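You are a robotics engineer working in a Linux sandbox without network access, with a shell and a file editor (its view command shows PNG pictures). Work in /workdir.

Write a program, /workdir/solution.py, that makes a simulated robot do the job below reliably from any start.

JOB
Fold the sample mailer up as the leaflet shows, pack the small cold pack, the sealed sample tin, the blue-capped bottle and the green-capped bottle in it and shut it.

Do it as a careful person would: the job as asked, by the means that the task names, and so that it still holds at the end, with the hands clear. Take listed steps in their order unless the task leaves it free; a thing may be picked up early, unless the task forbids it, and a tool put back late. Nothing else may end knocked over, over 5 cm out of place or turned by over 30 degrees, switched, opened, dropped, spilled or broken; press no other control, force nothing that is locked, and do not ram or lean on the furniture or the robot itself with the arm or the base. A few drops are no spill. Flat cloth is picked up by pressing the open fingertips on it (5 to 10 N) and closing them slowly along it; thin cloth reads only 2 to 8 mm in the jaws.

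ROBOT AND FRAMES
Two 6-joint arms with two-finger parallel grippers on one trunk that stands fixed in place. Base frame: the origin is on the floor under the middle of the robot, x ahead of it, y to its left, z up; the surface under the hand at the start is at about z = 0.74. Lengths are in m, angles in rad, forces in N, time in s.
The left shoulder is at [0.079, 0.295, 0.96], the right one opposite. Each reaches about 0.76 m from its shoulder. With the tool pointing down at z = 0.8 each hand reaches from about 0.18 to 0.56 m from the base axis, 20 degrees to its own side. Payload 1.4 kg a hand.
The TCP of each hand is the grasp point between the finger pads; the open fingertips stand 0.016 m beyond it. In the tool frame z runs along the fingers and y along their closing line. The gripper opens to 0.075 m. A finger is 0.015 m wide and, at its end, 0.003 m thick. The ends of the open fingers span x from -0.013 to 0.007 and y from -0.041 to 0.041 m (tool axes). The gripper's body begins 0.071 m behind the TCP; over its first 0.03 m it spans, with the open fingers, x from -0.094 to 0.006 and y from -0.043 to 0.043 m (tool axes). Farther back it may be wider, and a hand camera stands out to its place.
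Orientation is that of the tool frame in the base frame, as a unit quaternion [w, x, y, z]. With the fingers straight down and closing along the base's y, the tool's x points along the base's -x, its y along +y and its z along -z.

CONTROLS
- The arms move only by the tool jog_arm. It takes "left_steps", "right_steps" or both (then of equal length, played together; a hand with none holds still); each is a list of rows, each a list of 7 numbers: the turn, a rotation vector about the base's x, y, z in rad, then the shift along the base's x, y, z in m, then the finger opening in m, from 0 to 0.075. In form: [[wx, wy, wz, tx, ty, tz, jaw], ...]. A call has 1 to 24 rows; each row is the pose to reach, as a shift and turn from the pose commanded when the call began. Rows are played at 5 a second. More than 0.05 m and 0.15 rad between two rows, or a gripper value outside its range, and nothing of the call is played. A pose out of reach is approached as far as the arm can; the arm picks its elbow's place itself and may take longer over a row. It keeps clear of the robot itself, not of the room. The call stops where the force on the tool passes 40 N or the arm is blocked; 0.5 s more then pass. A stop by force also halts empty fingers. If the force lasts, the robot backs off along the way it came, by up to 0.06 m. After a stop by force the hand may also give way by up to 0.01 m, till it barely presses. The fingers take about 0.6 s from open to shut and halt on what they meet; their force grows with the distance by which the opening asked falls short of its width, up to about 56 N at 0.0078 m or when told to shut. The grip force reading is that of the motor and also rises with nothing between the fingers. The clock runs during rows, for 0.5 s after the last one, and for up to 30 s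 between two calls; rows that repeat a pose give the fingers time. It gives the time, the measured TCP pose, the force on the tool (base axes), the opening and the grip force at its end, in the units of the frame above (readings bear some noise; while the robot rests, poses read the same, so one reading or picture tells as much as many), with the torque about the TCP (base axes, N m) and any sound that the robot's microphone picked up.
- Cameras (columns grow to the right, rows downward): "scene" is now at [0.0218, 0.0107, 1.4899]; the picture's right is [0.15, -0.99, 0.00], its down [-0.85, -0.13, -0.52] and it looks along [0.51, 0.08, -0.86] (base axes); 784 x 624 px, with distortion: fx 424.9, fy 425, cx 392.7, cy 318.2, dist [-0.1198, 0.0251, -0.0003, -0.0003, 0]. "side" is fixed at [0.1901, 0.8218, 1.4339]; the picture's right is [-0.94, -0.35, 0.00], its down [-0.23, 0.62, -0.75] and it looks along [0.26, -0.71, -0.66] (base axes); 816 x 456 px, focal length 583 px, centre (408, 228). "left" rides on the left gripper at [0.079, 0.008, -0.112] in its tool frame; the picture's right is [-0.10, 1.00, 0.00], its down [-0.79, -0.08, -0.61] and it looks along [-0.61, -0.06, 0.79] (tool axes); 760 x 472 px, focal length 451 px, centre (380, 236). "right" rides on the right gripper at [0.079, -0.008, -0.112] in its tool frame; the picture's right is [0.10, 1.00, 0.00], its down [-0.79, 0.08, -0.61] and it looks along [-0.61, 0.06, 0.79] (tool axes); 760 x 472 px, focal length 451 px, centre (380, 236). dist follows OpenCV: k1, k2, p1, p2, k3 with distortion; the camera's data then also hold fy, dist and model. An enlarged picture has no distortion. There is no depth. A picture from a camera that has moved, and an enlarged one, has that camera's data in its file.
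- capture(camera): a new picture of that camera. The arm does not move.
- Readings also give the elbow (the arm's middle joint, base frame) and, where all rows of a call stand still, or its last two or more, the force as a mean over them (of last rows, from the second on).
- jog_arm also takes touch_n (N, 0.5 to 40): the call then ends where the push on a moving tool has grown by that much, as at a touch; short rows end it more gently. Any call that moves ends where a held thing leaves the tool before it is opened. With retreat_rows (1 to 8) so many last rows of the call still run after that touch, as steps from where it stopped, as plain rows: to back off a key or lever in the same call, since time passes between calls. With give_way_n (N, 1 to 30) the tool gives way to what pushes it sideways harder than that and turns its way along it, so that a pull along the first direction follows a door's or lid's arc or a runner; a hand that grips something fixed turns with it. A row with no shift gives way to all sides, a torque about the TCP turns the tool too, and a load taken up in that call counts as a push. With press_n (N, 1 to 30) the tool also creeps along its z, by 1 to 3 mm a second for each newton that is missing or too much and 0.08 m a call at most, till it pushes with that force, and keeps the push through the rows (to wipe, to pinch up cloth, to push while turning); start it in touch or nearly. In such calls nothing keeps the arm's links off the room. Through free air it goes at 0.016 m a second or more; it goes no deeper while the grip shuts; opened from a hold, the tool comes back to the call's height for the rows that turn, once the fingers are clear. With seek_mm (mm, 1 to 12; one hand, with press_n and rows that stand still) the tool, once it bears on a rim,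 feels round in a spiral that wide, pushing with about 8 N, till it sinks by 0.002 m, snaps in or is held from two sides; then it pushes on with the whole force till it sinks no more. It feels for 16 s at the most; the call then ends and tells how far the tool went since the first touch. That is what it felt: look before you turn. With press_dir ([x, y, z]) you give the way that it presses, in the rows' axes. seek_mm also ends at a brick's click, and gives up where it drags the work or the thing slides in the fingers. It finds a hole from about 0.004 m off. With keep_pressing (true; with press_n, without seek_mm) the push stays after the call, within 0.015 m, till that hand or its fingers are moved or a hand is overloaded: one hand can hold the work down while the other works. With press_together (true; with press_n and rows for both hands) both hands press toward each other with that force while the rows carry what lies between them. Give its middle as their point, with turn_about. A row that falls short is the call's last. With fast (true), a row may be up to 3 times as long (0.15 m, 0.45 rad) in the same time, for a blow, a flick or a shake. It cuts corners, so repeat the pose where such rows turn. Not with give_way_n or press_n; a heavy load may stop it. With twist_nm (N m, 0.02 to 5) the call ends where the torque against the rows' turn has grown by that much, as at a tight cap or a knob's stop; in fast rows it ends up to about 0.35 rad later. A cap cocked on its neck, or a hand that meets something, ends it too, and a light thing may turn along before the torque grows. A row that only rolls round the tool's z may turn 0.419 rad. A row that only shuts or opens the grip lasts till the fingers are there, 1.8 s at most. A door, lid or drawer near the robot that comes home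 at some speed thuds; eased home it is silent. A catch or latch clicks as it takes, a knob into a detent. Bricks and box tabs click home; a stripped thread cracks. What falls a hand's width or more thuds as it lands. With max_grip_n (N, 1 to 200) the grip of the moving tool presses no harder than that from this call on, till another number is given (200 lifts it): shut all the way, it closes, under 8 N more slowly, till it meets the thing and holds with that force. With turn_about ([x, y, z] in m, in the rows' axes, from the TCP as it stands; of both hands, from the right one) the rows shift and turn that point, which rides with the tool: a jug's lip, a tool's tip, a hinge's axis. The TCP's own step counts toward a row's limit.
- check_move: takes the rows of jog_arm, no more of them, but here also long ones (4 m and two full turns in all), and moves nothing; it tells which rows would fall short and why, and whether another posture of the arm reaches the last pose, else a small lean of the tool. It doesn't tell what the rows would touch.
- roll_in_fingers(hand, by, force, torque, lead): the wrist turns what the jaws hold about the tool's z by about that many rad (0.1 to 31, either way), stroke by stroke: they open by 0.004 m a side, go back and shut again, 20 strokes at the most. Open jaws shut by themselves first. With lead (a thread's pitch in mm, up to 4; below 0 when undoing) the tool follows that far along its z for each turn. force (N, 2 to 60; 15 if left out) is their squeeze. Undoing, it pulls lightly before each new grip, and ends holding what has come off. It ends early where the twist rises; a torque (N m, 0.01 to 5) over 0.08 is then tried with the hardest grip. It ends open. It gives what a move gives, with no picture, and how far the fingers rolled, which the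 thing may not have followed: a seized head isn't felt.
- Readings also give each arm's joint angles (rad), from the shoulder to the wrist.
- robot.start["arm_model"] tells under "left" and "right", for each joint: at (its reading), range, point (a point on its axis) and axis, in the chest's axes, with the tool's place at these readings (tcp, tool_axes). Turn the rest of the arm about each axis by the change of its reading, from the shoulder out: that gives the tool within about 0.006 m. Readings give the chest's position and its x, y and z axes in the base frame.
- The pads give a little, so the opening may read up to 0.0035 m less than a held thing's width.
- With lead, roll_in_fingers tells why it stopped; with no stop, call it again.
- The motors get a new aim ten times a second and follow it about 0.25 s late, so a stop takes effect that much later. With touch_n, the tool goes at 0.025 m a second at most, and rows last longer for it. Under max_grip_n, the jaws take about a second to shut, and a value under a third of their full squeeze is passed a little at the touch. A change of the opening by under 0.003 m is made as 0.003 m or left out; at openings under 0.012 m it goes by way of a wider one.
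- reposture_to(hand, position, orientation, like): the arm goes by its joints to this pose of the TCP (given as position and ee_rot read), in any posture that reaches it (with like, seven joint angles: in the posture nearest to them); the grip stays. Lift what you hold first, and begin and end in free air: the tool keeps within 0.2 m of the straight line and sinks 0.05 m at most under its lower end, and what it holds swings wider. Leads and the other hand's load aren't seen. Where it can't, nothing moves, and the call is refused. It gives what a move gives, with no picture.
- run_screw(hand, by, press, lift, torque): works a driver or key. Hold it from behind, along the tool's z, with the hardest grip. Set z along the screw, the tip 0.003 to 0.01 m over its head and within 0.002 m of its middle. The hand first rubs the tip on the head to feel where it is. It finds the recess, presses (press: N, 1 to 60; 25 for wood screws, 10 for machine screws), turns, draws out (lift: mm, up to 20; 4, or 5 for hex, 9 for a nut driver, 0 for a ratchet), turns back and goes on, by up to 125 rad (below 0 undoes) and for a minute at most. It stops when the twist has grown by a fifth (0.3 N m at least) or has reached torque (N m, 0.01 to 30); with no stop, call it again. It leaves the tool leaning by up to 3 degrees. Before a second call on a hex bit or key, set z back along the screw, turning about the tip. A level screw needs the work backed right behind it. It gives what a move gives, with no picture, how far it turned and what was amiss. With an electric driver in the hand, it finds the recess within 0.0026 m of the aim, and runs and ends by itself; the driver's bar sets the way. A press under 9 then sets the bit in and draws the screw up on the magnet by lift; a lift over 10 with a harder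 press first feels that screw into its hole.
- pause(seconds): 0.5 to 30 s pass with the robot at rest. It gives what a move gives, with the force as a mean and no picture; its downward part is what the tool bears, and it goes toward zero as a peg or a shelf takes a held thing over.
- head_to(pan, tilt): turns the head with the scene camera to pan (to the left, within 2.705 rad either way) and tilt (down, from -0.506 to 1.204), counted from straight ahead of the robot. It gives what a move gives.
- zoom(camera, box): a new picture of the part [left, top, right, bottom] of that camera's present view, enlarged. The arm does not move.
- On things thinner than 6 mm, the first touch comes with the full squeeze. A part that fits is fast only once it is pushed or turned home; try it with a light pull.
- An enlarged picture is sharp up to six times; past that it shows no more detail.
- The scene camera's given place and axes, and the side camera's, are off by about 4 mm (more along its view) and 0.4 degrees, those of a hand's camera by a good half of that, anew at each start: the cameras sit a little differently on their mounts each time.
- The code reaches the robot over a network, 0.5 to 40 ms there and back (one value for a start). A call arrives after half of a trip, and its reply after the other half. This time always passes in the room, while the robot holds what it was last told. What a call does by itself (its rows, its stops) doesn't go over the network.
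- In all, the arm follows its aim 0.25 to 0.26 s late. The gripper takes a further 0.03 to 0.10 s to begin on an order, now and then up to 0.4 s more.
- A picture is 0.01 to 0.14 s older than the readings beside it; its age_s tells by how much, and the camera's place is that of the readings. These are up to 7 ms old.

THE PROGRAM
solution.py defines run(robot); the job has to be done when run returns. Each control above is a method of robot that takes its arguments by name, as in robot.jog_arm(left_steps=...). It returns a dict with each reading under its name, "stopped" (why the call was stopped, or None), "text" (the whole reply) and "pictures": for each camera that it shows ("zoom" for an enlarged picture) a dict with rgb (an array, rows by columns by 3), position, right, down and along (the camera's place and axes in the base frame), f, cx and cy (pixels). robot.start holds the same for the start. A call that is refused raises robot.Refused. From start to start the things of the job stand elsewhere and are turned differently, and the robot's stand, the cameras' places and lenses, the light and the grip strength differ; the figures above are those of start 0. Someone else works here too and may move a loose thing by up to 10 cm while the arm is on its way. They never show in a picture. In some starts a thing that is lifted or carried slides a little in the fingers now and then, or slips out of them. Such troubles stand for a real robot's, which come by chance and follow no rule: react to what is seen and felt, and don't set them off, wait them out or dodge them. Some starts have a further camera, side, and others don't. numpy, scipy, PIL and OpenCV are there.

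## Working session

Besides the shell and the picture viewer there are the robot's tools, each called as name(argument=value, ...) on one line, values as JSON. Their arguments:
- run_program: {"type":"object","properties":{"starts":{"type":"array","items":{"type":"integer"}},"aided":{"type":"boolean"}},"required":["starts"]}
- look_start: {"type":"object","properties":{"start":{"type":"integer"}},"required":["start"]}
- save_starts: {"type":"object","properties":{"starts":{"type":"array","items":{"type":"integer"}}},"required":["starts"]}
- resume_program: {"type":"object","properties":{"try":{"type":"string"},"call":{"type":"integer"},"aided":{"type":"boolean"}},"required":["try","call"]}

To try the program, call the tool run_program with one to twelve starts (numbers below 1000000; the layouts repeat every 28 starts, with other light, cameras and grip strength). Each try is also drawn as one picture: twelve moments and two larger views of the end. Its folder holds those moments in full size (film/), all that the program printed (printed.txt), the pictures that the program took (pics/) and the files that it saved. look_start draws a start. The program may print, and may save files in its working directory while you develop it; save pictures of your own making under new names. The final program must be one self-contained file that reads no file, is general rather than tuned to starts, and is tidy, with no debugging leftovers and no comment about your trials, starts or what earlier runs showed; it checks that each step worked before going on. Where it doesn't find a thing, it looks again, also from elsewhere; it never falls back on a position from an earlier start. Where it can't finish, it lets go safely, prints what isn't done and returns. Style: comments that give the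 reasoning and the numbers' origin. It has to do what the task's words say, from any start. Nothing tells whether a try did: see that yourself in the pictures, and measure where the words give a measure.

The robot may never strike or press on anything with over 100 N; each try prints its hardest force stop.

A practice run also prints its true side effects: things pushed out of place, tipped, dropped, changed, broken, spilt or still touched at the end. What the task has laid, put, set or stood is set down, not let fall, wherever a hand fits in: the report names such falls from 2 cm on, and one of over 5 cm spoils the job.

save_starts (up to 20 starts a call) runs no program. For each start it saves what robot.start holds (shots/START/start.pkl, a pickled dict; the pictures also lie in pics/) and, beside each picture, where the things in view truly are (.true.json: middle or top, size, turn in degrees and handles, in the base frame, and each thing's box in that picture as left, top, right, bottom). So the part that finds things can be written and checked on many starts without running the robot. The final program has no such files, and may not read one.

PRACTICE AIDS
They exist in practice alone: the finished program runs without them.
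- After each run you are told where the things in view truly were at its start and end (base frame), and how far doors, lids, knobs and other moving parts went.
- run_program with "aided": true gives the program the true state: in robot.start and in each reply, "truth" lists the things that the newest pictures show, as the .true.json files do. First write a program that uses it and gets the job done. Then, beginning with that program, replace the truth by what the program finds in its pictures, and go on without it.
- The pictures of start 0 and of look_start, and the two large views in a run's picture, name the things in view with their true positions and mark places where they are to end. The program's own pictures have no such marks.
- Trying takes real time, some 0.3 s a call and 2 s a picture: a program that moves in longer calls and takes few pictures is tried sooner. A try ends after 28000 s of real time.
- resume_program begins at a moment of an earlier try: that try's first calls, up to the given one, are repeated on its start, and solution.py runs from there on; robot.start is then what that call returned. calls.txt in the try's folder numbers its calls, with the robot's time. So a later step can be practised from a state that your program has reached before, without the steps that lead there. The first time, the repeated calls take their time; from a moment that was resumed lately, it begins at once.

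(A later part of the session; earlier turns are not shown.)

```bash
cd /workdir; ls; ls dev; wc -l dev/*.py solution.py; cat dev/build.sh; cat dev/x.py
```

```text
__pycache__
dev
pics
runs
shots
solution.py
start0
blank.py
build.sh
core.py
dbg.py
dry.py
dryall.sh
e_cal.py
e_head.py
e_job.py
geo.py
job.py
job_065.py
lib0.py
looks.py
model.py
mont.py
off.py
pics.py
pnp.py
refit.py
see.py
x.py
    86 dev/blank.py
   335 dev/core.py
    25 dev/dbg.py
    66 dev/dry.py
    15 dev/e_cal.py
    52 dev/e_head.py
    54 dev/e_job.py
    72 dev/geo.py
   918 dev/job.py
   518 dev/job_065.py
    74 dev/lib0.py
    22 dev/looks.py
    37 dev/model.py
    14 dev/mont.py
    18 dev/off.py
     9 dev/pics.py
    48 dev/pnp.py
    17 dev/refit.py
   168 dev/see.py
     4 dev/x.py
  1627 solution.py
  4179 total
#!/bin/bash
cd /workdir; cat dev/core.py dev/model.py dev/blank.py dev/see.py dev/job.py dev/dbg.py dev/e_job.py "$@" > solution.py; python3 -m py_compile solution.py
@guard
def run(robot):
    begin(robot)
    stages()
```

```bash
cd /workdir; cat dev/core.py
```

```text
import itertools

import cv2
import numpy as np
from scipy.spatial.transform import Rotation

TABLE = 0.74
BOARD = 0.003
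SIDE = {'left': 1, 'right': -1}
UP = np.array([0.0, 0.0, 1.0])
DOWN = np.diag([-1.0, 1.0, -1.0])
TIP = np.array([0.0, 0.0, 0.016])


def rot(w):
    return cv2.Rodrigues(np.asarray(w, float))[0]


def rotvec(R):
    return Rotation.from_matrix(R).as_rotvec()


def rx(deg):
    return rot([np.radians(deg), 0, 0])


def ry(deg):
    return rot([0, np.radians(deg), 0])


def rz(deg):
    return rot([0, 0, np.radians(deg)])


def from_quat(q):
    return Rotation.from_quat([q[1], q[2], q[3], q[0]]).as_matrix()


def to_quat(R):
    x, y, z, w = Rotation.from_matrix(R).as_quat()
    return [float(w), float(x), float(y), float(z)]


def unit(v):
    v = np.asarray(v, float)
    return v / np.linalg.norm(v, axis=-1, keepdims=True)


def skew(v):
    return np.array([[0, -v[2], v[1]], [v[2], 0, -v[0]], [-v[1], v[0], 0]])


def orthonormal(M):
    u, _, v = np.linalg.svd(M)
    return u @ v


class Failed(Exception):
    """A step that can't be done."""


class Stopped(Failed):
    """A move that ended early."""


# ---------------------------------------------------------------- cameras

class View:
    """A picture with its camera; c is the camera's place, R its axes (right, down, along)."""

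    def __init__(self, pic):
        self.rgb = pic['rgb']
        self.c = np.array(pic['position'], float)
        self.R = orthonormal(np.array([pic['right'], pic['down'], pic['along']], float).T)
        self.f = np.array([pic['f'], pic.get('fy', pic['f'])])
        self.centre = np.array([pic['cx'], pic['cy']])
        self.dist = np.array(pic['dist'] if pic.get('dist') is not None else [0.0] * 5)

    def project(self, P, c=None, R=None):
        d = (np.asarray(P) - (self.c if c is None else c)) @ (self.R if R is None else R)
        u = d[..., :2] / np.maximum(d[..., 2:], 1e-3)
        if self.dist.any():
            # The tangential terms are worth under 0.2 px and are left out.
            r = np.minimum((u * u).sum(-1, keepdims=True), 2.5)
            u = u * (1 + r * (self.dist[0] + r * (self.dist[1] + r * self.dist[4])))
        return u * self.f + self.centre

    def on_plane(self, uv, z):
        d = u = (np.asarray(uv, float) - self.centre) / self.f
        for _ in range(8):
            r = (u * u).sum(-1, keepdims=True)
            u = d / (1 + r * (self.dist[0] + r * (self.dist[1] + r * self.dist[4])))
        ray = np.concatenate([u, np.ones_like(u[..., :1])], -1) @ self.R.T
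        return self.c + ray * (z - self.c[2]) / ray[..., 2:]

    def sample(self, image, uv, border=0):
        uv = (uv - 0.5).astype(np.float32)
        return cv2.remap(image, uv[..., 0], uv[..., 1], cv2.INTER_LINEAR, borderValue=border)


# ---------------------------------------------------------------- arms

JOINTS = [0, 1, 3, 4, 5, 6]
DEAD_BAND = np.array([0.0045, 0.016, 0.010, 0.008, 0.008, 0.007])
HOVER = np.array([0.01, 0, -0.06])
STIFFNESS = np.array([80.0, 80.0, 80.0, 10.0, 10.0, 10.0])


class Arm:
    def __init__(self, name, start):
        m = start['arm_model'][name]
        chest = np.array(start['chest position'])
        self.name, self.side = name, SIDE[name]
        self.q0 = np.array(m['at'])[JOINTS]
        self.limits = np.array(m['range'])[JOINTS]
        self.points = np.array(m['point'])[JOINTS] + chest
        self.axes = unit(np.array(m['axis'])[JOINTS])
        self.p0 = np.array(m['tcp']) + chest
        self.R0 = orthonormal(np.array(m['tool_axes']).T)
        # joint offsets, base shift and turn, camera shift and turn, sag of joints 2-4
        self.prior = np.array([0.03] * 6 + [0.015] * 3 + [0.008] * 3 + [0.003] * 3 + [0.005] * 3 + [0.006] * 3)
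        self.cal = np.zeros(21)
        self.sights = []
        self.lag = np.zeros(6)
        self.bias = np.zeros(6)
        self.jaw = 0.075
        self.read(start)
        self.cmd = self.p_read, self.R_read
        self.q_aim = self.q.copy()
        self.aim = self.pose()

    def read(self, reply):
        self.q = np.array(reply[self.name + '_joint angles'])[JOINTS]
        self.p_read = np.array(reply[self.name + '_position'])
        self.R_read = from_quat(reply[self.name + '_ee_rot'])
        self.width = reply[self.name + '_gripper_width']
        self.force = np.array(reply[self.name + '_wrist_force'])

    def chain(self, q):
        """The TCP's pose by the maker's model, and each joint's axis and point."""
        R, t = np.eye(3), np.zeros(3)
        axes, points = np.empty((6, 3)), np.empty((6, 3))
        for i in range(6):
            axes[i], points[i] = R @ self.axes[i], R @ self.points[i] + t
            R = R @ rot(self.axes[i] * (q[i] - self.q0[i]))
            t = points[i] - R @ self.points[i]
        return R @ self.p0 + t, R @ self.R0, axes, points

    def tip(self, q, cal=None):
        """The true pose of the shut fingertips at the readings q, and its Jacobian."""
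        cal = self.cal if cal is None else cal
        p, R, axes, points = self.chain(q + cal[:6])
        hand = p + R @ [-0.04, 0, -0.11]
        p = p + R @ TIP
        J = np.r_[np.cross(axes, p - points).T, axes.T]
        reach = np.cross(axes[1], [0, 0, -1.0])
        sag = J[:, 1:4] @ (cal[18:] * -10 * ((hand - points[1:4]) @ reach))
        B = rot(cal[9:12])
        p = self.points[0] + cal[6:9] + B @ (p + sag[:3] - self.points[0])
        return p, B @ rot(sag[3:]) @ R, J

    def pose(self):
        return self.tip(self.q)[:2]

    def solve(self, p, R, q=None):
        """Joint readings that put the fingertips at p, R, and by how much they miss it."""
        q = (self.q_aim if q is None else q).copy()
        low, high = self.limits[:, 0] + 0.06, self.limits[:, 1] - 0.06
        for _ in range(40):
            x, Q, J = self.tip(q)
            e = np.r_[p - x, 0.1 * cv2.Rodrigues(R @ Q.T)[0].ravel()]
            if np.linalg.norm(e) < 1e-4:
                break
            J[3:] *= 0.1
            g = J.T @ e
            J[:, ((q <= low) & (g < 0)) | ((q >= high) & (g > 0))] = 0
            d = np.linalg.solve(J.T @ J + 2e-5 * np.eye(6), J.T @ e)
            if np.abs(d).max() < 1e-4:
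                break
            q = np.clip(q + d * min(1, 0.4 / np.abs(d).max()), low, high)
        return q, np.linalg.norm(e)

    def reaches(self, p, R):
        """Whether the pose can be had with the elbow bent enough to leave room for corrections."""
        # The plate that the arms stand on ends at x = 0.153, z = 0.893; the hand camera has to stay 2 cm off it.
        x, _, z = p + R @ [0.085, 0, -0.138]
        if x < 0.195 and z < 0.935:
            return False
        q, miss = self.solve(p, R, np.array([0.0, 0.6, 1.5, 0.5, 1.57, 0.0]))
        return miss < 0.001 and q[2] > 0.75

    def can_grasp(self, p, R):
        return all(self.reaches(x, R) for x in (p, p + 0.05 * UP, p + R @ HOVER + 0.012 * UP))

    def camera(self, mount, q, cal=None):
        cal = self.cal if cal is None else cal
        p, R, _ = self.tip(q, cal)
        return p + R @ (mount[0] + cal[12:15]), R @ rot(cal[15:18]) @ mount[1]

    def mount(self, view):
        """The hand camera's stated pose in the frame of the fingertips."""
        return self.R_read.T @ (view.c - self.p_read) - TIP, self.R_read.T @ view.R

    def calibrate(self):
        def errors(cal):
            out = []
            for q, mount, c, R, root in self.sights:
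                c1, R1 = self.camera(mount, q, cal)
                out.append(root @ np.r_[c1 - c, cv2.Rodrigues(R1 @ R.T)[0].ravel()])
            return np.array(out)
        for k in range(4):
            e = errors(self.cal)
            w = 1 / np.sqrt(1 + (e * e).sum(1) / 12) if k else np.ones(len(e))
            J = np.stack([(errors(self.cal + d) - e) / 1e-5 for d in 1e-5 * np.eye(21)], -1)
            J = (J * w[:, None, None]).reshape(-1, 21)
            self.cal -= np.linalg.solve(J.T @ J + np.diag(self.prior ** -2.0),
                                        J.T @ (e * w[:, None]).ravel() + self.cal / self.prior ** 2)
        self.q_aim = self.q.copy()
        self.aim = self.pose()
        return np.linalg.norm(errors(self.cal), axis=1)

    def command(self, p, R, force=None):
        """The pose to command so that the fingertips go to p, R and push with force."""
        q, miss = self.solve(p, R)
        self.miss = max(getattr(self, 'miss', 0), miss)
        self.lag = np.clip(self.lag + 4 * (q - self.q_aim), -DEAD_BAND, DEAD_BAND)
        self.q_aim, self.aim = q, (p, R)
        q = q + self.lag + self.bias
        if force is not None:
            q = q + self.tip(self.q_aim)[2].T @ force / STIFFNESS
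        return self.chain(np.clip(q, self.limits[:, 0] + 0.02, self.limits[:, 1] - 0.02))[:2]


class Rig:
    def __init__(self, robot):
        self.robot = robot
        self.reply = robot.start
        self.left, self.right = self.arms = [Arm(n, robot.start) for n in SIDE]
        self.clicks = 0
        for a in self.arms:
            a.push = np.zeros(6)

    def take(self, reply):
        self.reply = reply
        for a in self.arms:
            a.read(reply)
        self.clicks = getattr(self, 'clicks', 0) + sum(line.count('click') for line in reply['text'].split('\n') if line.startswith('heard'))
        for line in reply['text'].split('\n'):
            if line and not line.startswith(('left_', 'right_', 'time', 'chest', 'head', 'left joints', 'right joints', 'stops so far')):
                print('  reply:', line)
        return reply

    def pause(self, seconds=0.5):
        self.take(self.robot.pause(seconds=seconds))

    def reposture(self, arm, p, R):
        q, _ = arm.solve(p, R)
        x, Q = arm.chain(q)[:2]
        self.take(self.robot.reposture_to(hand=arm.name, position=x.tolist(), orientation=to_quat(Q)))
        arm.cmd, arm.q_aim, arm.aim = (x, Q), q, (p, R)
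        arm.lag = np.clip(q - arm.q, -DEAD_BAND, DEAD_BAND)

    def move(self, paths, speed=0.15, hold=0, **options):
        """paths: {arm: [(p, R, jaw, push), ...]}; the arms reach their n-th points together."""
        rows = {a: [] for a in paths}
        for k in range(max(len(p) for p in paths.values())):
            legs, n = {}, 1
            for a, path in paths.items():
                p, R, jaw, push = (*path[min(k, len(path) - 1)], None, None, None)[:4]
                p0, R0 = a.aim
                p = p0 if p is None else np.asarray(p, float)
                w = np.zeros(3) if R is None else rotvec(R @ R0.T)
                push = np.r_[[] if push is None else push, np.zeros(6)][:6]
                jaw = a.jaw if jaw is None else jaw
                legs[a] = p0, p - p0, R0, w, a.jaw if min(jaw, a.jaw) >= 0.012 else jaw, jaw, a.push, push
                n = max(n, np.linalg.norm(p - p0) / (0.2 * speed), np.linalg.norm(w) / 0.11,
                        np.linalg.norm(push - a.push) / 3, abs(jaw - a.jaw) / 0.0125)
            n = int(np.ceil(n - 1e-6))
            for a, (p0, d, R0, w, j0, j1, f0, f1) in legs.items():
                for t in np.arange(1, n + 1) / n:
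                    rows[a].append((*a.command(p0 + t * d, rot(t * w) @ R0, f0 + t * (f1 - f0)), j0 + t * (j1 - j0)))
                a.jaw, a.push = j1, f1
        for a in rows:
            rows[a] += rows[a][-1:] * hold
            if a.miss > 0.008:
                print('  miss', a.name, round(a.miss, 3), a.q_aim.round(2))
            a.miss = 0
        return self.play(rows, **options)

    def play(self, rows, **options):
        fine = {a: [] for a in rows}
        last = {a: a.cmd for a in rows}
        for k in range(len(next(iter(rows.values())))):
            d = {a: (rows[a][k][0] - last[a][0], rotvec(rows[a][k][1] @ last[a][1].T)) for a in rows}
            n = int(max(max(np.linalg.norm(t) / 0.049, np.linalg.norm(w) / 0.147) for t, w in d.values())) + 1
            for a, (t, w) in d.items():
                fine[a] += [(last[a][0] + t * i / n, rot(w * i / n) @ last[a][1], rows[a][k][2]) for i in range(1, n + 1)]
                last[a] = rows[a][k][:2]
        for k in range(0, len(next(iter(fine.values()))), 24):
            steps = {}
            for a, part in fine.items():
                part = part[k:k + 24]
                steps[a.name + '_steps'] = [[*rotvec(R @ a.cmd[1].T).tolist(), *(p - a.cmd[0]).tolist(),
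                                             float(np.clip(jaw, 0, 0.075))] for p, R, jaw in part]
                a.cmd = part[-1][:2]
            reply = self.take(self.robot.jog_arm(**steps, **options))
            if reply['stopped'] or 'out of reach' in reply['text']:
                print('  stopped:', [(a.q.round(2), a.force) for a in rows])
                for a in rows:
                    a.cmd, a.q_aim, a.aim, a.push = (a.p_read, a.R_read), a.q.copy(), a.pose(), np.zeros(6)
                raise Stopped('an arm was stopped')

    def go(self, arm, p=None, R=None, jaw=None, push=None, **options):
        return self.move({arm: [(p, R, jaw, push)]}, **options)

    def settle(self, *arms, within=0.0015, tries=3):
        """Creep up on the aim: each joint that is off gets the full lead over its friction."""
        for _ in range(tries):
            off = [a for a in arms if np.linalg.norm(a.pose()[0] - a.aim[0]) > within]
            if not off:
                return
            for a in off:
                e = a.q_aim - a.q
                want = np.where(np.abs(e) > 0.0015, np.sign(e) * DEAD_BAND, a.lag)
                same = want * a.lag > 0.5 * DEAD_BAND ** 2
                a.bias = np.clip(a.bias + np.where(same, 0.8, 0.4) * e, -0.06, 0.06)
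                a.lag = want
            self.move({a: [(None, None, None, a.push)] for a in off}, hold=1)

    def track(self, arm, path, **options):
        """Follow a path point by point and lean into what holds the hand back."""
        for point in path:
            self.move({arm: [point]}, **options)
            arm.bias = np.clip(arm.bias + 0.6 * (arm.q_aim - arm.q), -0.06, 0.06)
            if getattr(self, 'watch', None): self.watch(arm)
```

```bash
cd /workdir; sed -n 1,330p dev/job.py
```

```text
def wrench(force, arm_of_force):
    return np.r_[force, np.cross(arm_of_force, force)]


def lean(arm, out=0, back=0, yaw=0):
    """Fingers down; the hand leans out to its own side and back toward the robot (degrees)."""
    return ry(-back) @ rx(-arm.side * out) @ rz(-arm.side * yaw) @ DOWN


def facing(away, out, back=0):
    """Fingers that close along the level direction away, the hand leaning that way and toward the robot."""
    s = np.sign(away[1])
    return rz(np.degrees(np.arctan2(-s * away[0], s * away[1]))) @ ry(-back) @ rx(-s * out) @ DOWN


class Mailer:
    def __init__(self):
        self.origin, self.yaw = np.array([0.4, 0, TABLE]), 0.0
        self.angles = dict.fromkeys(list(PANELS)[1:], 0.0)
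        self.loose = []

    @property
    def R(self):
        return rz(self.yaw)

    def at(self, *point):
        return self.origin + self.R @ point / 1000

    def local(self, p):
        return self.R.T @ (p - self.origin) * 1000

    def on(self, panel, point, **angles):
        """Where a point of the flat blank is now, and how its panel is turned."""
        R, t = panel_frames({**self.angles, **angles})[panel]
        return self.at(*(R @ point + t)), self.R @ R

    def solids(self, shapes=None):
        Rm = self.R
        return [self.origin + ((shapes or SLABS)[name] @ R.T + t) @ Rm.T / 1000 for name, (R, t) in panel_frames(self.angles).items()]

    def fit(self, picture, evidence, panels):
        """Move the model until its outline is the card's; gives the share of the outline that lies on an edge."""
        start = np.array([*self.origin[:2] * 1000, self.yaw, *(self.angles[p] for p in panels)])

        def put(v, shapes):
            self.origin, self.yaw = np.array([v[0] / 1000, v[1] / 1000, TABLE]), v[2]
            self.angles.update(zip(panels, v[3:]))
            return self.solids(shapes)
        def overlap(v):
            return picture.cover(evidence, put(v, SLABS))[0] - 10 * np.abs(v - start)[3:].sum()
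        v = climb(overlap, start, [16, 16, 6] + [0] * len(panels), 2)[0]
        for axis in np.eye(len(v))[3:]:
            v = max((v + d * axis for d in range(-140, 141, 10) if -70 < v @ axis + d < 125), key=overlap, default=v)
        v = climb(overlap, v, [8, 8, 3] + [8] * len(panels), 2)[0]
        prior = np.r_[0.001, 0.001, 0.001, [0.01] * len(panels)]
        for r in (30, 30, 20, 20, 12, 12, 8, 5):
            mask = cv2.morphologyEx(picture.cover(evidence, put(v, SLABS))[1], cv2.MORPH_CLOSE, np.ones((7, 7))).astype(np.float32)
            ends = picture.project(np.concatenate(put(v, RIMS))).reshape(-1, 2, 2)
            uv, n = ends[:, 0], unit((ends[:, 1] - ends[:, 0]) @ [[0, 1], [-1, 0]] + 1e-9)
            s = np.arange(-r, r + 1.0)
            inside = picture.sample(mask, uv[:, None] + np.array([-1.5, 1.5])[:, None] * n[:, None])
            n *= np.sign(inside[:, :1] - inside[:, 1:])
            # Along each normal the edge is where the evidence summed from inside is greatest.
            sums = picture.sample(evidence, uv[:, None] + s[:, None] * n[:, None]).cumsum(1)
            top = sums > sums.max(1, keepdims=True) - 0.6
            rim = np.abs(inside[:, 0] - inside[:, 1]) > 0.9
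            ok = rim & (sums.max(1) > np.maximum(sums[:, 0], sums[:, -1]) + 1.5) & (top.sum(1) < 7)
            y = ((top * (s + 0.5)).sum(1) / top.sum(1))[ok]
            J = np.stack([((picture.project(np.concatenate(put(v + d, RIMS))[::2]) - uv) * n).sum(1)[ok] * 100 for d in 0.01 * np.eye(len(v))], 1)
            w = np.ones(len(y))
            for _ in range(6):
                H = J.T @ (J * w[:, None]) + np.diag(prior)
                x = np.linalg.solve(H, J.T @ (w * y) + prior * (start - v))
                w = 1 / (1 + ((y - J @ x) / (r / 3)) ** 2) ** 2
            v = v + x * min(1, 15 / np.abs(x).max(initial=1e-9))
        # An angle that the outline hardly shows stays as expected.
        self.sd = np.sqrt(np.diag(np.linalg.inv(H)))
        put(np.where(self.sd < 2.5, v, start), SLABS)
        shown = rim & (picture.sample(np.abs(evidence), uv[:, None] + np.array([-4, 4])[:, None] * n[:, None]).min(1) > 0.5)
        return (np.abs(y) < 3)[shown[ok]].sum() / max(shown.sum(), 1)


SLABS = {name: np.array([(*p, z) for p in panel[3] for z in (0, 3)]) for name, panel in PANELS.items()}


def rim(outline):
    """Pairs of points, a short way apart, every 4 mm along both faces' edges."""
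    corners = np.array(outline, float)
    return np.array([(*(a + (t + dt) * unit(b - a)), z) for a, b in zip(corners, np.roll(corners, -1, 0))
                     for t in np.arange(2, np.linalg.norm(b - a), 4) for z in (0, 3) for dt in (0, 0.1)])


RIMS = {name: rim(panel[3]) for name, panel in PANELS.items()}
SIGHTS = [(-.03, .12, .10, 0, 15, 20), (-.04, .06, .07, 35, 10, 0), (0, .12, .07, 40, 0, 60), (.02, .04, .08, 10, 35, 40),
          (-.07, .0, .07, 0, 0, -20), (-.06, .1, .07, 0, 30, 90), (0.02, .1, .06, 20, 40, -10)]
PALM = np.array([0.006, 0, -0.087])
PARK = np.array([0.3, 0.48, 0.96])
STEEP, FLAT = (22, 30, 14), (6, -2, -10, 38, 46, 54)
# Panels that are small enough for a fingertip on them to drag the blank (mm).
DRAG_POINTS = np.array([(x, s * y, 2) for x, y in ((0, 135), (87, 122), (-87, 122), (175, 115), (175, 45), (250, 55), (-87, 55), (87, 55))
                        for s in (1, -1)])

MARKS = np.array([(x, s * y, 2) for x, y in ((55, 0), (284, 70), (198, 148), (48, 238), (-48, 238), (-117, 135)) for s in (1, -1)])


class Job:
    def __init__(self, robot):
        self.rig = Rig(robot)
        self.box = Mailer()
        self.items = the_items()
        self.head = self.holder = None
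        self.head_shift, self.head_turn = np.zeros(3), np.eye(3)
        self.backdrop = np.zeros(GRID.shape[:2], np.float32)

    # ------------------------------------------------------------ looking

    def park(self, *arms):
        """The hands wait beside the table's top as the head sees it."""
        self.rig.move({a: [(PARK * [1, a.side, 1], DOWN)] for a in arms or self.rig.arms}, speed=0.22)

    def picture(self, points):
        """An enlarged picture from the head of the part of its view that holds these points."""
        uv, size = self.head.project(points), np.array(self.head.rgb.shape[1::-1])
        half = min(((np.ptp(uv, axis=0) + 40) / size).max(), 1) * size / 2
        middle = np.clip((uv.min(0) + uv.max(0)) / 2, half, size - half)
        box = np.r_[middle - half, middle + half].round().astype(int).tolist()
        picture = Picture(self.rig.robot.zoom(camera='scene', box=box)['pictures']['zoom'])
        picture.c, picture.R = picture.c + self.head_shift, self.head_turn @ picture.R
        return picture

    def look(self, *panels):
        """Fit the mailer's place and the angles of these panels to its outline in a new picture."""
        box = self.box
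        panels = list(dict.fromkeys(box.loose + list(panels)))
        for _ in range(3):
            before = box.origin
            picture = self.picture(np.concatenate(box.solids()))
            share = box.fit(picture, picture.card_evidence(self.backdrop), panels)
            if np.linalg.norm(box.origin - before) < 0.03 and share > 0.6:
                break
        self.share = share
        return picture

    def survey(self):
        """Find the blank, the table's edges, the leaflet and the things to pack."""
        rig, box = self.rig, self.box
        self.park()
        rig.take(rig.robot.head_to(pan=0.0, tilt=1.0))
        self.head = View(rig.robot.capture(camera='scene')['pictures']['scene'])
        corners = np.array([(x, y, TABLE) for x in (0.2, 0.85) for y in (-0.58, 0.58)])
        picture = self.picture(corners)
        share, box.origin, box.yaw = find_blank(picture)
        if share < 0.6:
            raise Failed('the flat mailer was not found')
        self.backdrop = find_leaflet(picture, box)
        picture = self.look()
        c, R = fit_camera(picture, box.origin + EDGE_POINTS @ box.R.T, EDGE_NORMALS @ box.R.T, (6, 4, 3, 3))[:2]
        self.head_shift, self.head_turn = c - picture.c, R @ picture.R.T
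        print('head', self.head_shift * 1000, np.degrees(rotvec(self.head_turn)))
        picture = self.picture(corners)
        self.edge, self.sides = find_table(picture)
        self.leaflet = GRID[self.backdrop == PAPER][:, 0].min(initial=0.9)
        self.backdrop[(GRID[..., 0] > 0.205) & (GRID[..., 0] < self.edge + 0.005)] = FLOOR
        # The base stays on the table, and the hands do their work where they can lean every way.
        self.turned = np.array([max(0.38, self.edge + 0.06), -0.01, TABLE])
        self.home = np.array([np.clip(self.edge + 0.08, 0.43, 0.46), 0, TABLE])
        print('table', self.edge, self.sides, self.leaflet)
        self.find_items()

    def find_items(self, items=None):
        picture = self.picture(np.array([(x, y, TABLE) for x in (self.edge, 0.8) for y in self.sides]))
        for item in (items or self.items)[::-1]:
            if not item.find(picture, away=[i.centre for i in self.items if i is not item and i.centre is not None]):
                raise Failed(f'the {item.name} was not found')
        return picture

    def calibrate(self):
        """Each hand camera looks at the flat blank from several sides, which tells where the hand truly is."""
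        rig, box = self.rig, self.box
        middle = box.at(60, 0, 0)
        middle = np.array([np.clip(middle[0] - 0.06, 0.34, 0.44), 0.5 * middle[1], TABLE])
        for arm in rig.arms:
            for x, y, z, out, back, yaw in SIGHTS:
                s = arm.side
                rig.go(arm, middle + [x, y * s, z], rx(-s * out) @ ry(-back) @ rz(-s * yaw) @ DOWN, 0, speed=0.2)
                if sight(rig, arm, box.origin, box.R):
                    res = arm.calibrate()
            if len(arm.sights) < 4:
                raise Failed('a hand camera does not see the blank')
            print(res.round(1), (arm.cal * 1000).round(1))
            self.park(arm)

    # ------------------------------------------------------------ making room

    def room(self):
        """For each cell of the grid, its distance from all that the mailer and the low hands will sweep."""
        box, blank = self.box, [p[3] for p in PANELS.values()]
        swept = [(blank, box.origin + t * (self.turned - box.origin), box.yaw + t * (90 - box.yaw)) for t in np.linspace(0, 1, 16)]
        sides = [p[3] for name, p in PANELS.items() if name.endswith(('outer wall', 'inner wall'))]
        swept += [(sides, self.turned + t * (self.home - self.turned), 90 - 90 * t) for t in np.linspace(0, 1, 16)]
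        swept += [([rectangle(-245, 400, 65)], self.turned + [0.075, 0, 0], 90), ([rectangle(-360, 360, 62)], self.home + [0.025, 0, 0], 90)]
        free = np.ones(GRID.shape[:2], np.uint8)
        for polygons, origin, yaw in swept:
            paint(free, polygons, yaw, (origin[:2] - GRID[0, 0]) / CELL, 0)
        return cv2.distanceTransform(free, cv2.DIST_L2, 5) * CELL

    def make_room(self):
        """What lies in the way, or so far off that only a flat grasp reaches it, is set aside."""
        room = self.room()
        for item in sorted(self.items, key=lambda i: -abs(i.centre[1])):
            arm = self.rig.arms[int(item.centre[1] < 0)]
            outline = np.concatenate(item.solids(*item.centre[:2], item.yaw))[:, :2]
            cells = np.clip((outline - GRID[0, 0]) / CELL, 0, np.array(room.shape) - 1).astype(int)
            print('room', item.name, room[cells[:, 0], cells[:, 1]].min())
            if room[cells[:, 0], cells[:, 1]].min() < 0.01 or not self.plan_grasp(arm, item, STEEP):
                self.set_aside(item, room)

    def set_aside(self, item, room):
        rig = self.rig
        arm, pitch = self.pick(item, STEEP + FLAT)
        reach = np.linalg.norm(GRID - arm.points[0][:2], axis=-1)
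        margin = np.min([room - 0.06, GRID[..., 0] - self.edge - 0.05, GRID[..., 1] - self.sides[0] - 0.04, self.sides[1] - 0.04 - GRID[..., 1],
                         cv2.distanceTransform((self.backdrop == 0).astype(np.uint8), cv2.DIST_L2, 5) * CELL - 0.1,
                         reach - 0.2 - 0.004 * pitch, 0.47 + 0.0035 * min(pitch, 22) - reach, GRID[..., 0] - 0.335, 0.5 - np.abs(GRID[..., 1]), arm.side * GRID[..., 1]]
                        + [np.linalg.norm(GRID - i.centre[:2], axis=-1) - 0.09 for i in self.items if i is not item], 0)
        score = np.minimum(margin, 0.005) - 0.02 * np.linalg.norm(GRID - item.centre[:2], axis=-1)
        for k in np.argsort(-score.ravel())[:3000:15]:
            p = np.r_[GRID.reshape(-1, 2)[k], TABLE + item.grip_z]
            heading = np.degrees(np.arctan2(*(p - arm.points[0])[1::-1]))
            if all(arm.can_grasp(p, rz(heading) @ ry(-lean_back) @ DOWN) for lean_back in (pitch, 14 if p[0] < 0.4 else 30)):
                break
        print('aside', item.name, p, margin.ravel()[k].round(3))
        rig.move({arm: [(p + 0.04 * UP, rz(heading) @ ry(-pitch) @ DOWN), (p + 0.012 * UP,)]})
        rig.settle(arm, within=0.003)
        rig.go(arm, p + 0.001 * UP, speed=0.015, hold=1)
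        rig.go(arm, jaw=min(item.width + 0.02, 0.075), hold=3)
        rig.go(arm, p + 0.07 * UP)
        item.centre, item.yaw = p - item.grip_z * UP, heading

    # ------------------------------------------------------------ the flat blank

    def is_at(self, origin, yaw):
        return np.linalg.norm(self.box.origin - origin) < 0.02 and abs(self.box.yaw - yaw) < 6

    def turn_blank(self):
        box = self.box

        def step():
            self.drag(self.turned, 90)
            self.park()
            box.origin, box.yaw = (box.origin + 2 * self.planned[0]) / 3, (box.yaw + 2 * self.planned[1]) / 3
        self.park()
        self.look()
        self.until(lambda: self.is_at(self.turned, 90), step, 'the blank could not be turned', 9)

    def lift_edges(self):
        """The front wall and the flap get enough of a set for a fingertip to go under them."""
        box = self.box
        for arm, panel, edge, need in ((self.rig.right, 'front wall', (-119.3, -40), 14), (self.rig.left, 'flap', (284, -20), 17)):
            def step():
                self.span_fold(arm, edge, (np.sign(edge[0]), 0))
                self.park(arm)
            box.loose.append(panel)
            self.until(lambda: box.angles[panel] > need, step, f'the {panel} could not be lifted', 7)

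    def drag_tracks(self, origin, yaw):
        """The two fingertips' tracks for as much of the way as one drag can go."""
        box = self.box
        start, end = box.origin + DRAG_POINTS @ box.R.T / 1000, origin + DRAG_POINTS @ rz(yaw).T / 1000
        best = -1, None
        for share in (1, 0.8, 0.6, 0.45, 0.3, 0.2):
            steps = np.linspace(0, share, 7)
            for k, lead in enumerate(DRAG_POINTS):
                track = np.array([start[k] + t * (end[k] - start[k]) + (DRAG_POINTS - lead) @ rz(box.yaw + t * (yaw - box.yaw)).T / 1000
                                  for t in steps])
                x, y = track[..., 0], track[..., 1]
                marks = np.array([track[i, k] + (MARKS - lead) @ rz(box.yaw + t * (yaw - box.yaw)).T / 1000 for i, t in enumerate(steps)])[..., 0]
                middle, farthest = marks[:, 0], marks.max(1)
                if middle.min() < min(middle[0], self.edge + 0.04) - 0.001 or farthest.max() > max(farthest[0], self.leaflet - 0.01) + 0.001:
                    continue
                usable = (x.min(0) > max(self.edge + 0.015, 0.26)) & (x.max(0) < 0.57)
                away = np.maximum(np.diff(x, axis=0), 0).sum(0)
                apart = (y[:, :, None] - y[:, None] - 0.2 * np.abs(x[:, :, None] - x[:, None])).min(0)
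                fit = usable & usable[:, None] & (apart > 0.13) & (y.min(0) > -0.1)[:, None] & (y.max(0) < 0.1)
                score = np.where(fit, 1 + 0.3 * share + np.minimum(apart, 0.22) - 2 * np.maximum(away, away[:, None]), -1)
                pair = np.unravel_index(score.argmax(), score.shape)
                if score[pair] > best[0]:
                    best = score[pair], [track[:, i] for i in pair], share, DRAG_POINTS[list(pair)].tolist(), away[list(pair)], apart[pair]
        if best[1] is None:
            raise Failed('no hold on the blank')
        print('drag', best[2:])
        self.planned = best[1][0][-1] - rz(box.yaw + best[2] * (yaw - box.yaw)) @ best[3][0] / 1000, box.yaw + best[2] * (yaw - box.yaw)
        return dict(zip(self.rig.arms, best[1]))

    def drag(self, origin, yaw):
        rig = self.rig
        tracks = self.drag_tracks(origin, yaw)
        rig.move({a: [(T[0] + [0, 0, 0.06], lean(a, 20, np.interp(T[:, 0].max(), [0.42, 0.57], [0, 15]), 60), 0), (T[0] + [0, 0, 0.008],)]
                  for a, T in tracks.items()})
        rig.settle(*rig.arms, within=0.003)
        down = np.array([0, 0, -6.0])
        rig.move({a: [(T[0],), (None, None, None, down)] for a, T in tracks.items()}, speed=0.012, hold=1)
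        paths = {}
        for a, T in tracks.items():
            pull = 5 * unit(np.gradient(T, axis=0) + 1e-9) * min(1, np.linalg.norm(T[-1] - T[0]) / 0.01)
            pull[:, 0] = np.minimum(pull[:, 0], 1.5)
            paths[a] = [(p, None, None, down + f) for p, f in zip(T, pull)]
        rig.move(paths, speed=0.06, hold=1)
        print('  dragged', [(a.force, (a.pose()[0] - a.aim[0]) * 1000) for a in rig.arms])
        rig.move({a: [(a.pose()[0], None, None, down / 2), (a.pose()[0] + [0, 0, 0.002],), (a.pose()[0] + [0, 0, 0.06],)] for a in rig.arms})

    def span_fold(self, arm, edge, away, back=12, grip=12, N=18):
        """edge: a point of the panel's free edge; away: the direction from its crease to that edge."""
        rig, box = self.rig, self.box
        away = box.R @ [*away, 0]
        axis = np.cross(away, UP)
        Q0 = rot(axis * np.radians(-2.4)) @ facing(away, 0, back)
        s = -np.sign(Q0[:, 1] @ away)
        inner = lambda Q, w: Q @ [0.007, s * w / 2, 0]
        pivot = box.at(*edge, 2) - 0.0705 * away
        p = pivot - inner(Q0, 0.075)
        rig.move({arm: [(p + 0.06 * UP, Q0, 0.075), (p + 0.007 * UP,)]})
        rig.settle(arm)
        rig.move({arm: [(p,), (None, None, None, wrench(-10 * UP, Q0 @ [0.007, 0, 0]))]}, speed=0.012, hold=1)
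        rig.go(arm, pivot - inner(Q0, 0.0705), push=wrench(-N * UP, inner(Q0, 0.03)))
        arm.jaw = 0
        rig.go(arm, push=arm.push, hold=5, max_grip_n=grip)
        w = np.clip(arm.width, 0.066, 0.072)
        print('  span', arm.width, end='')
```

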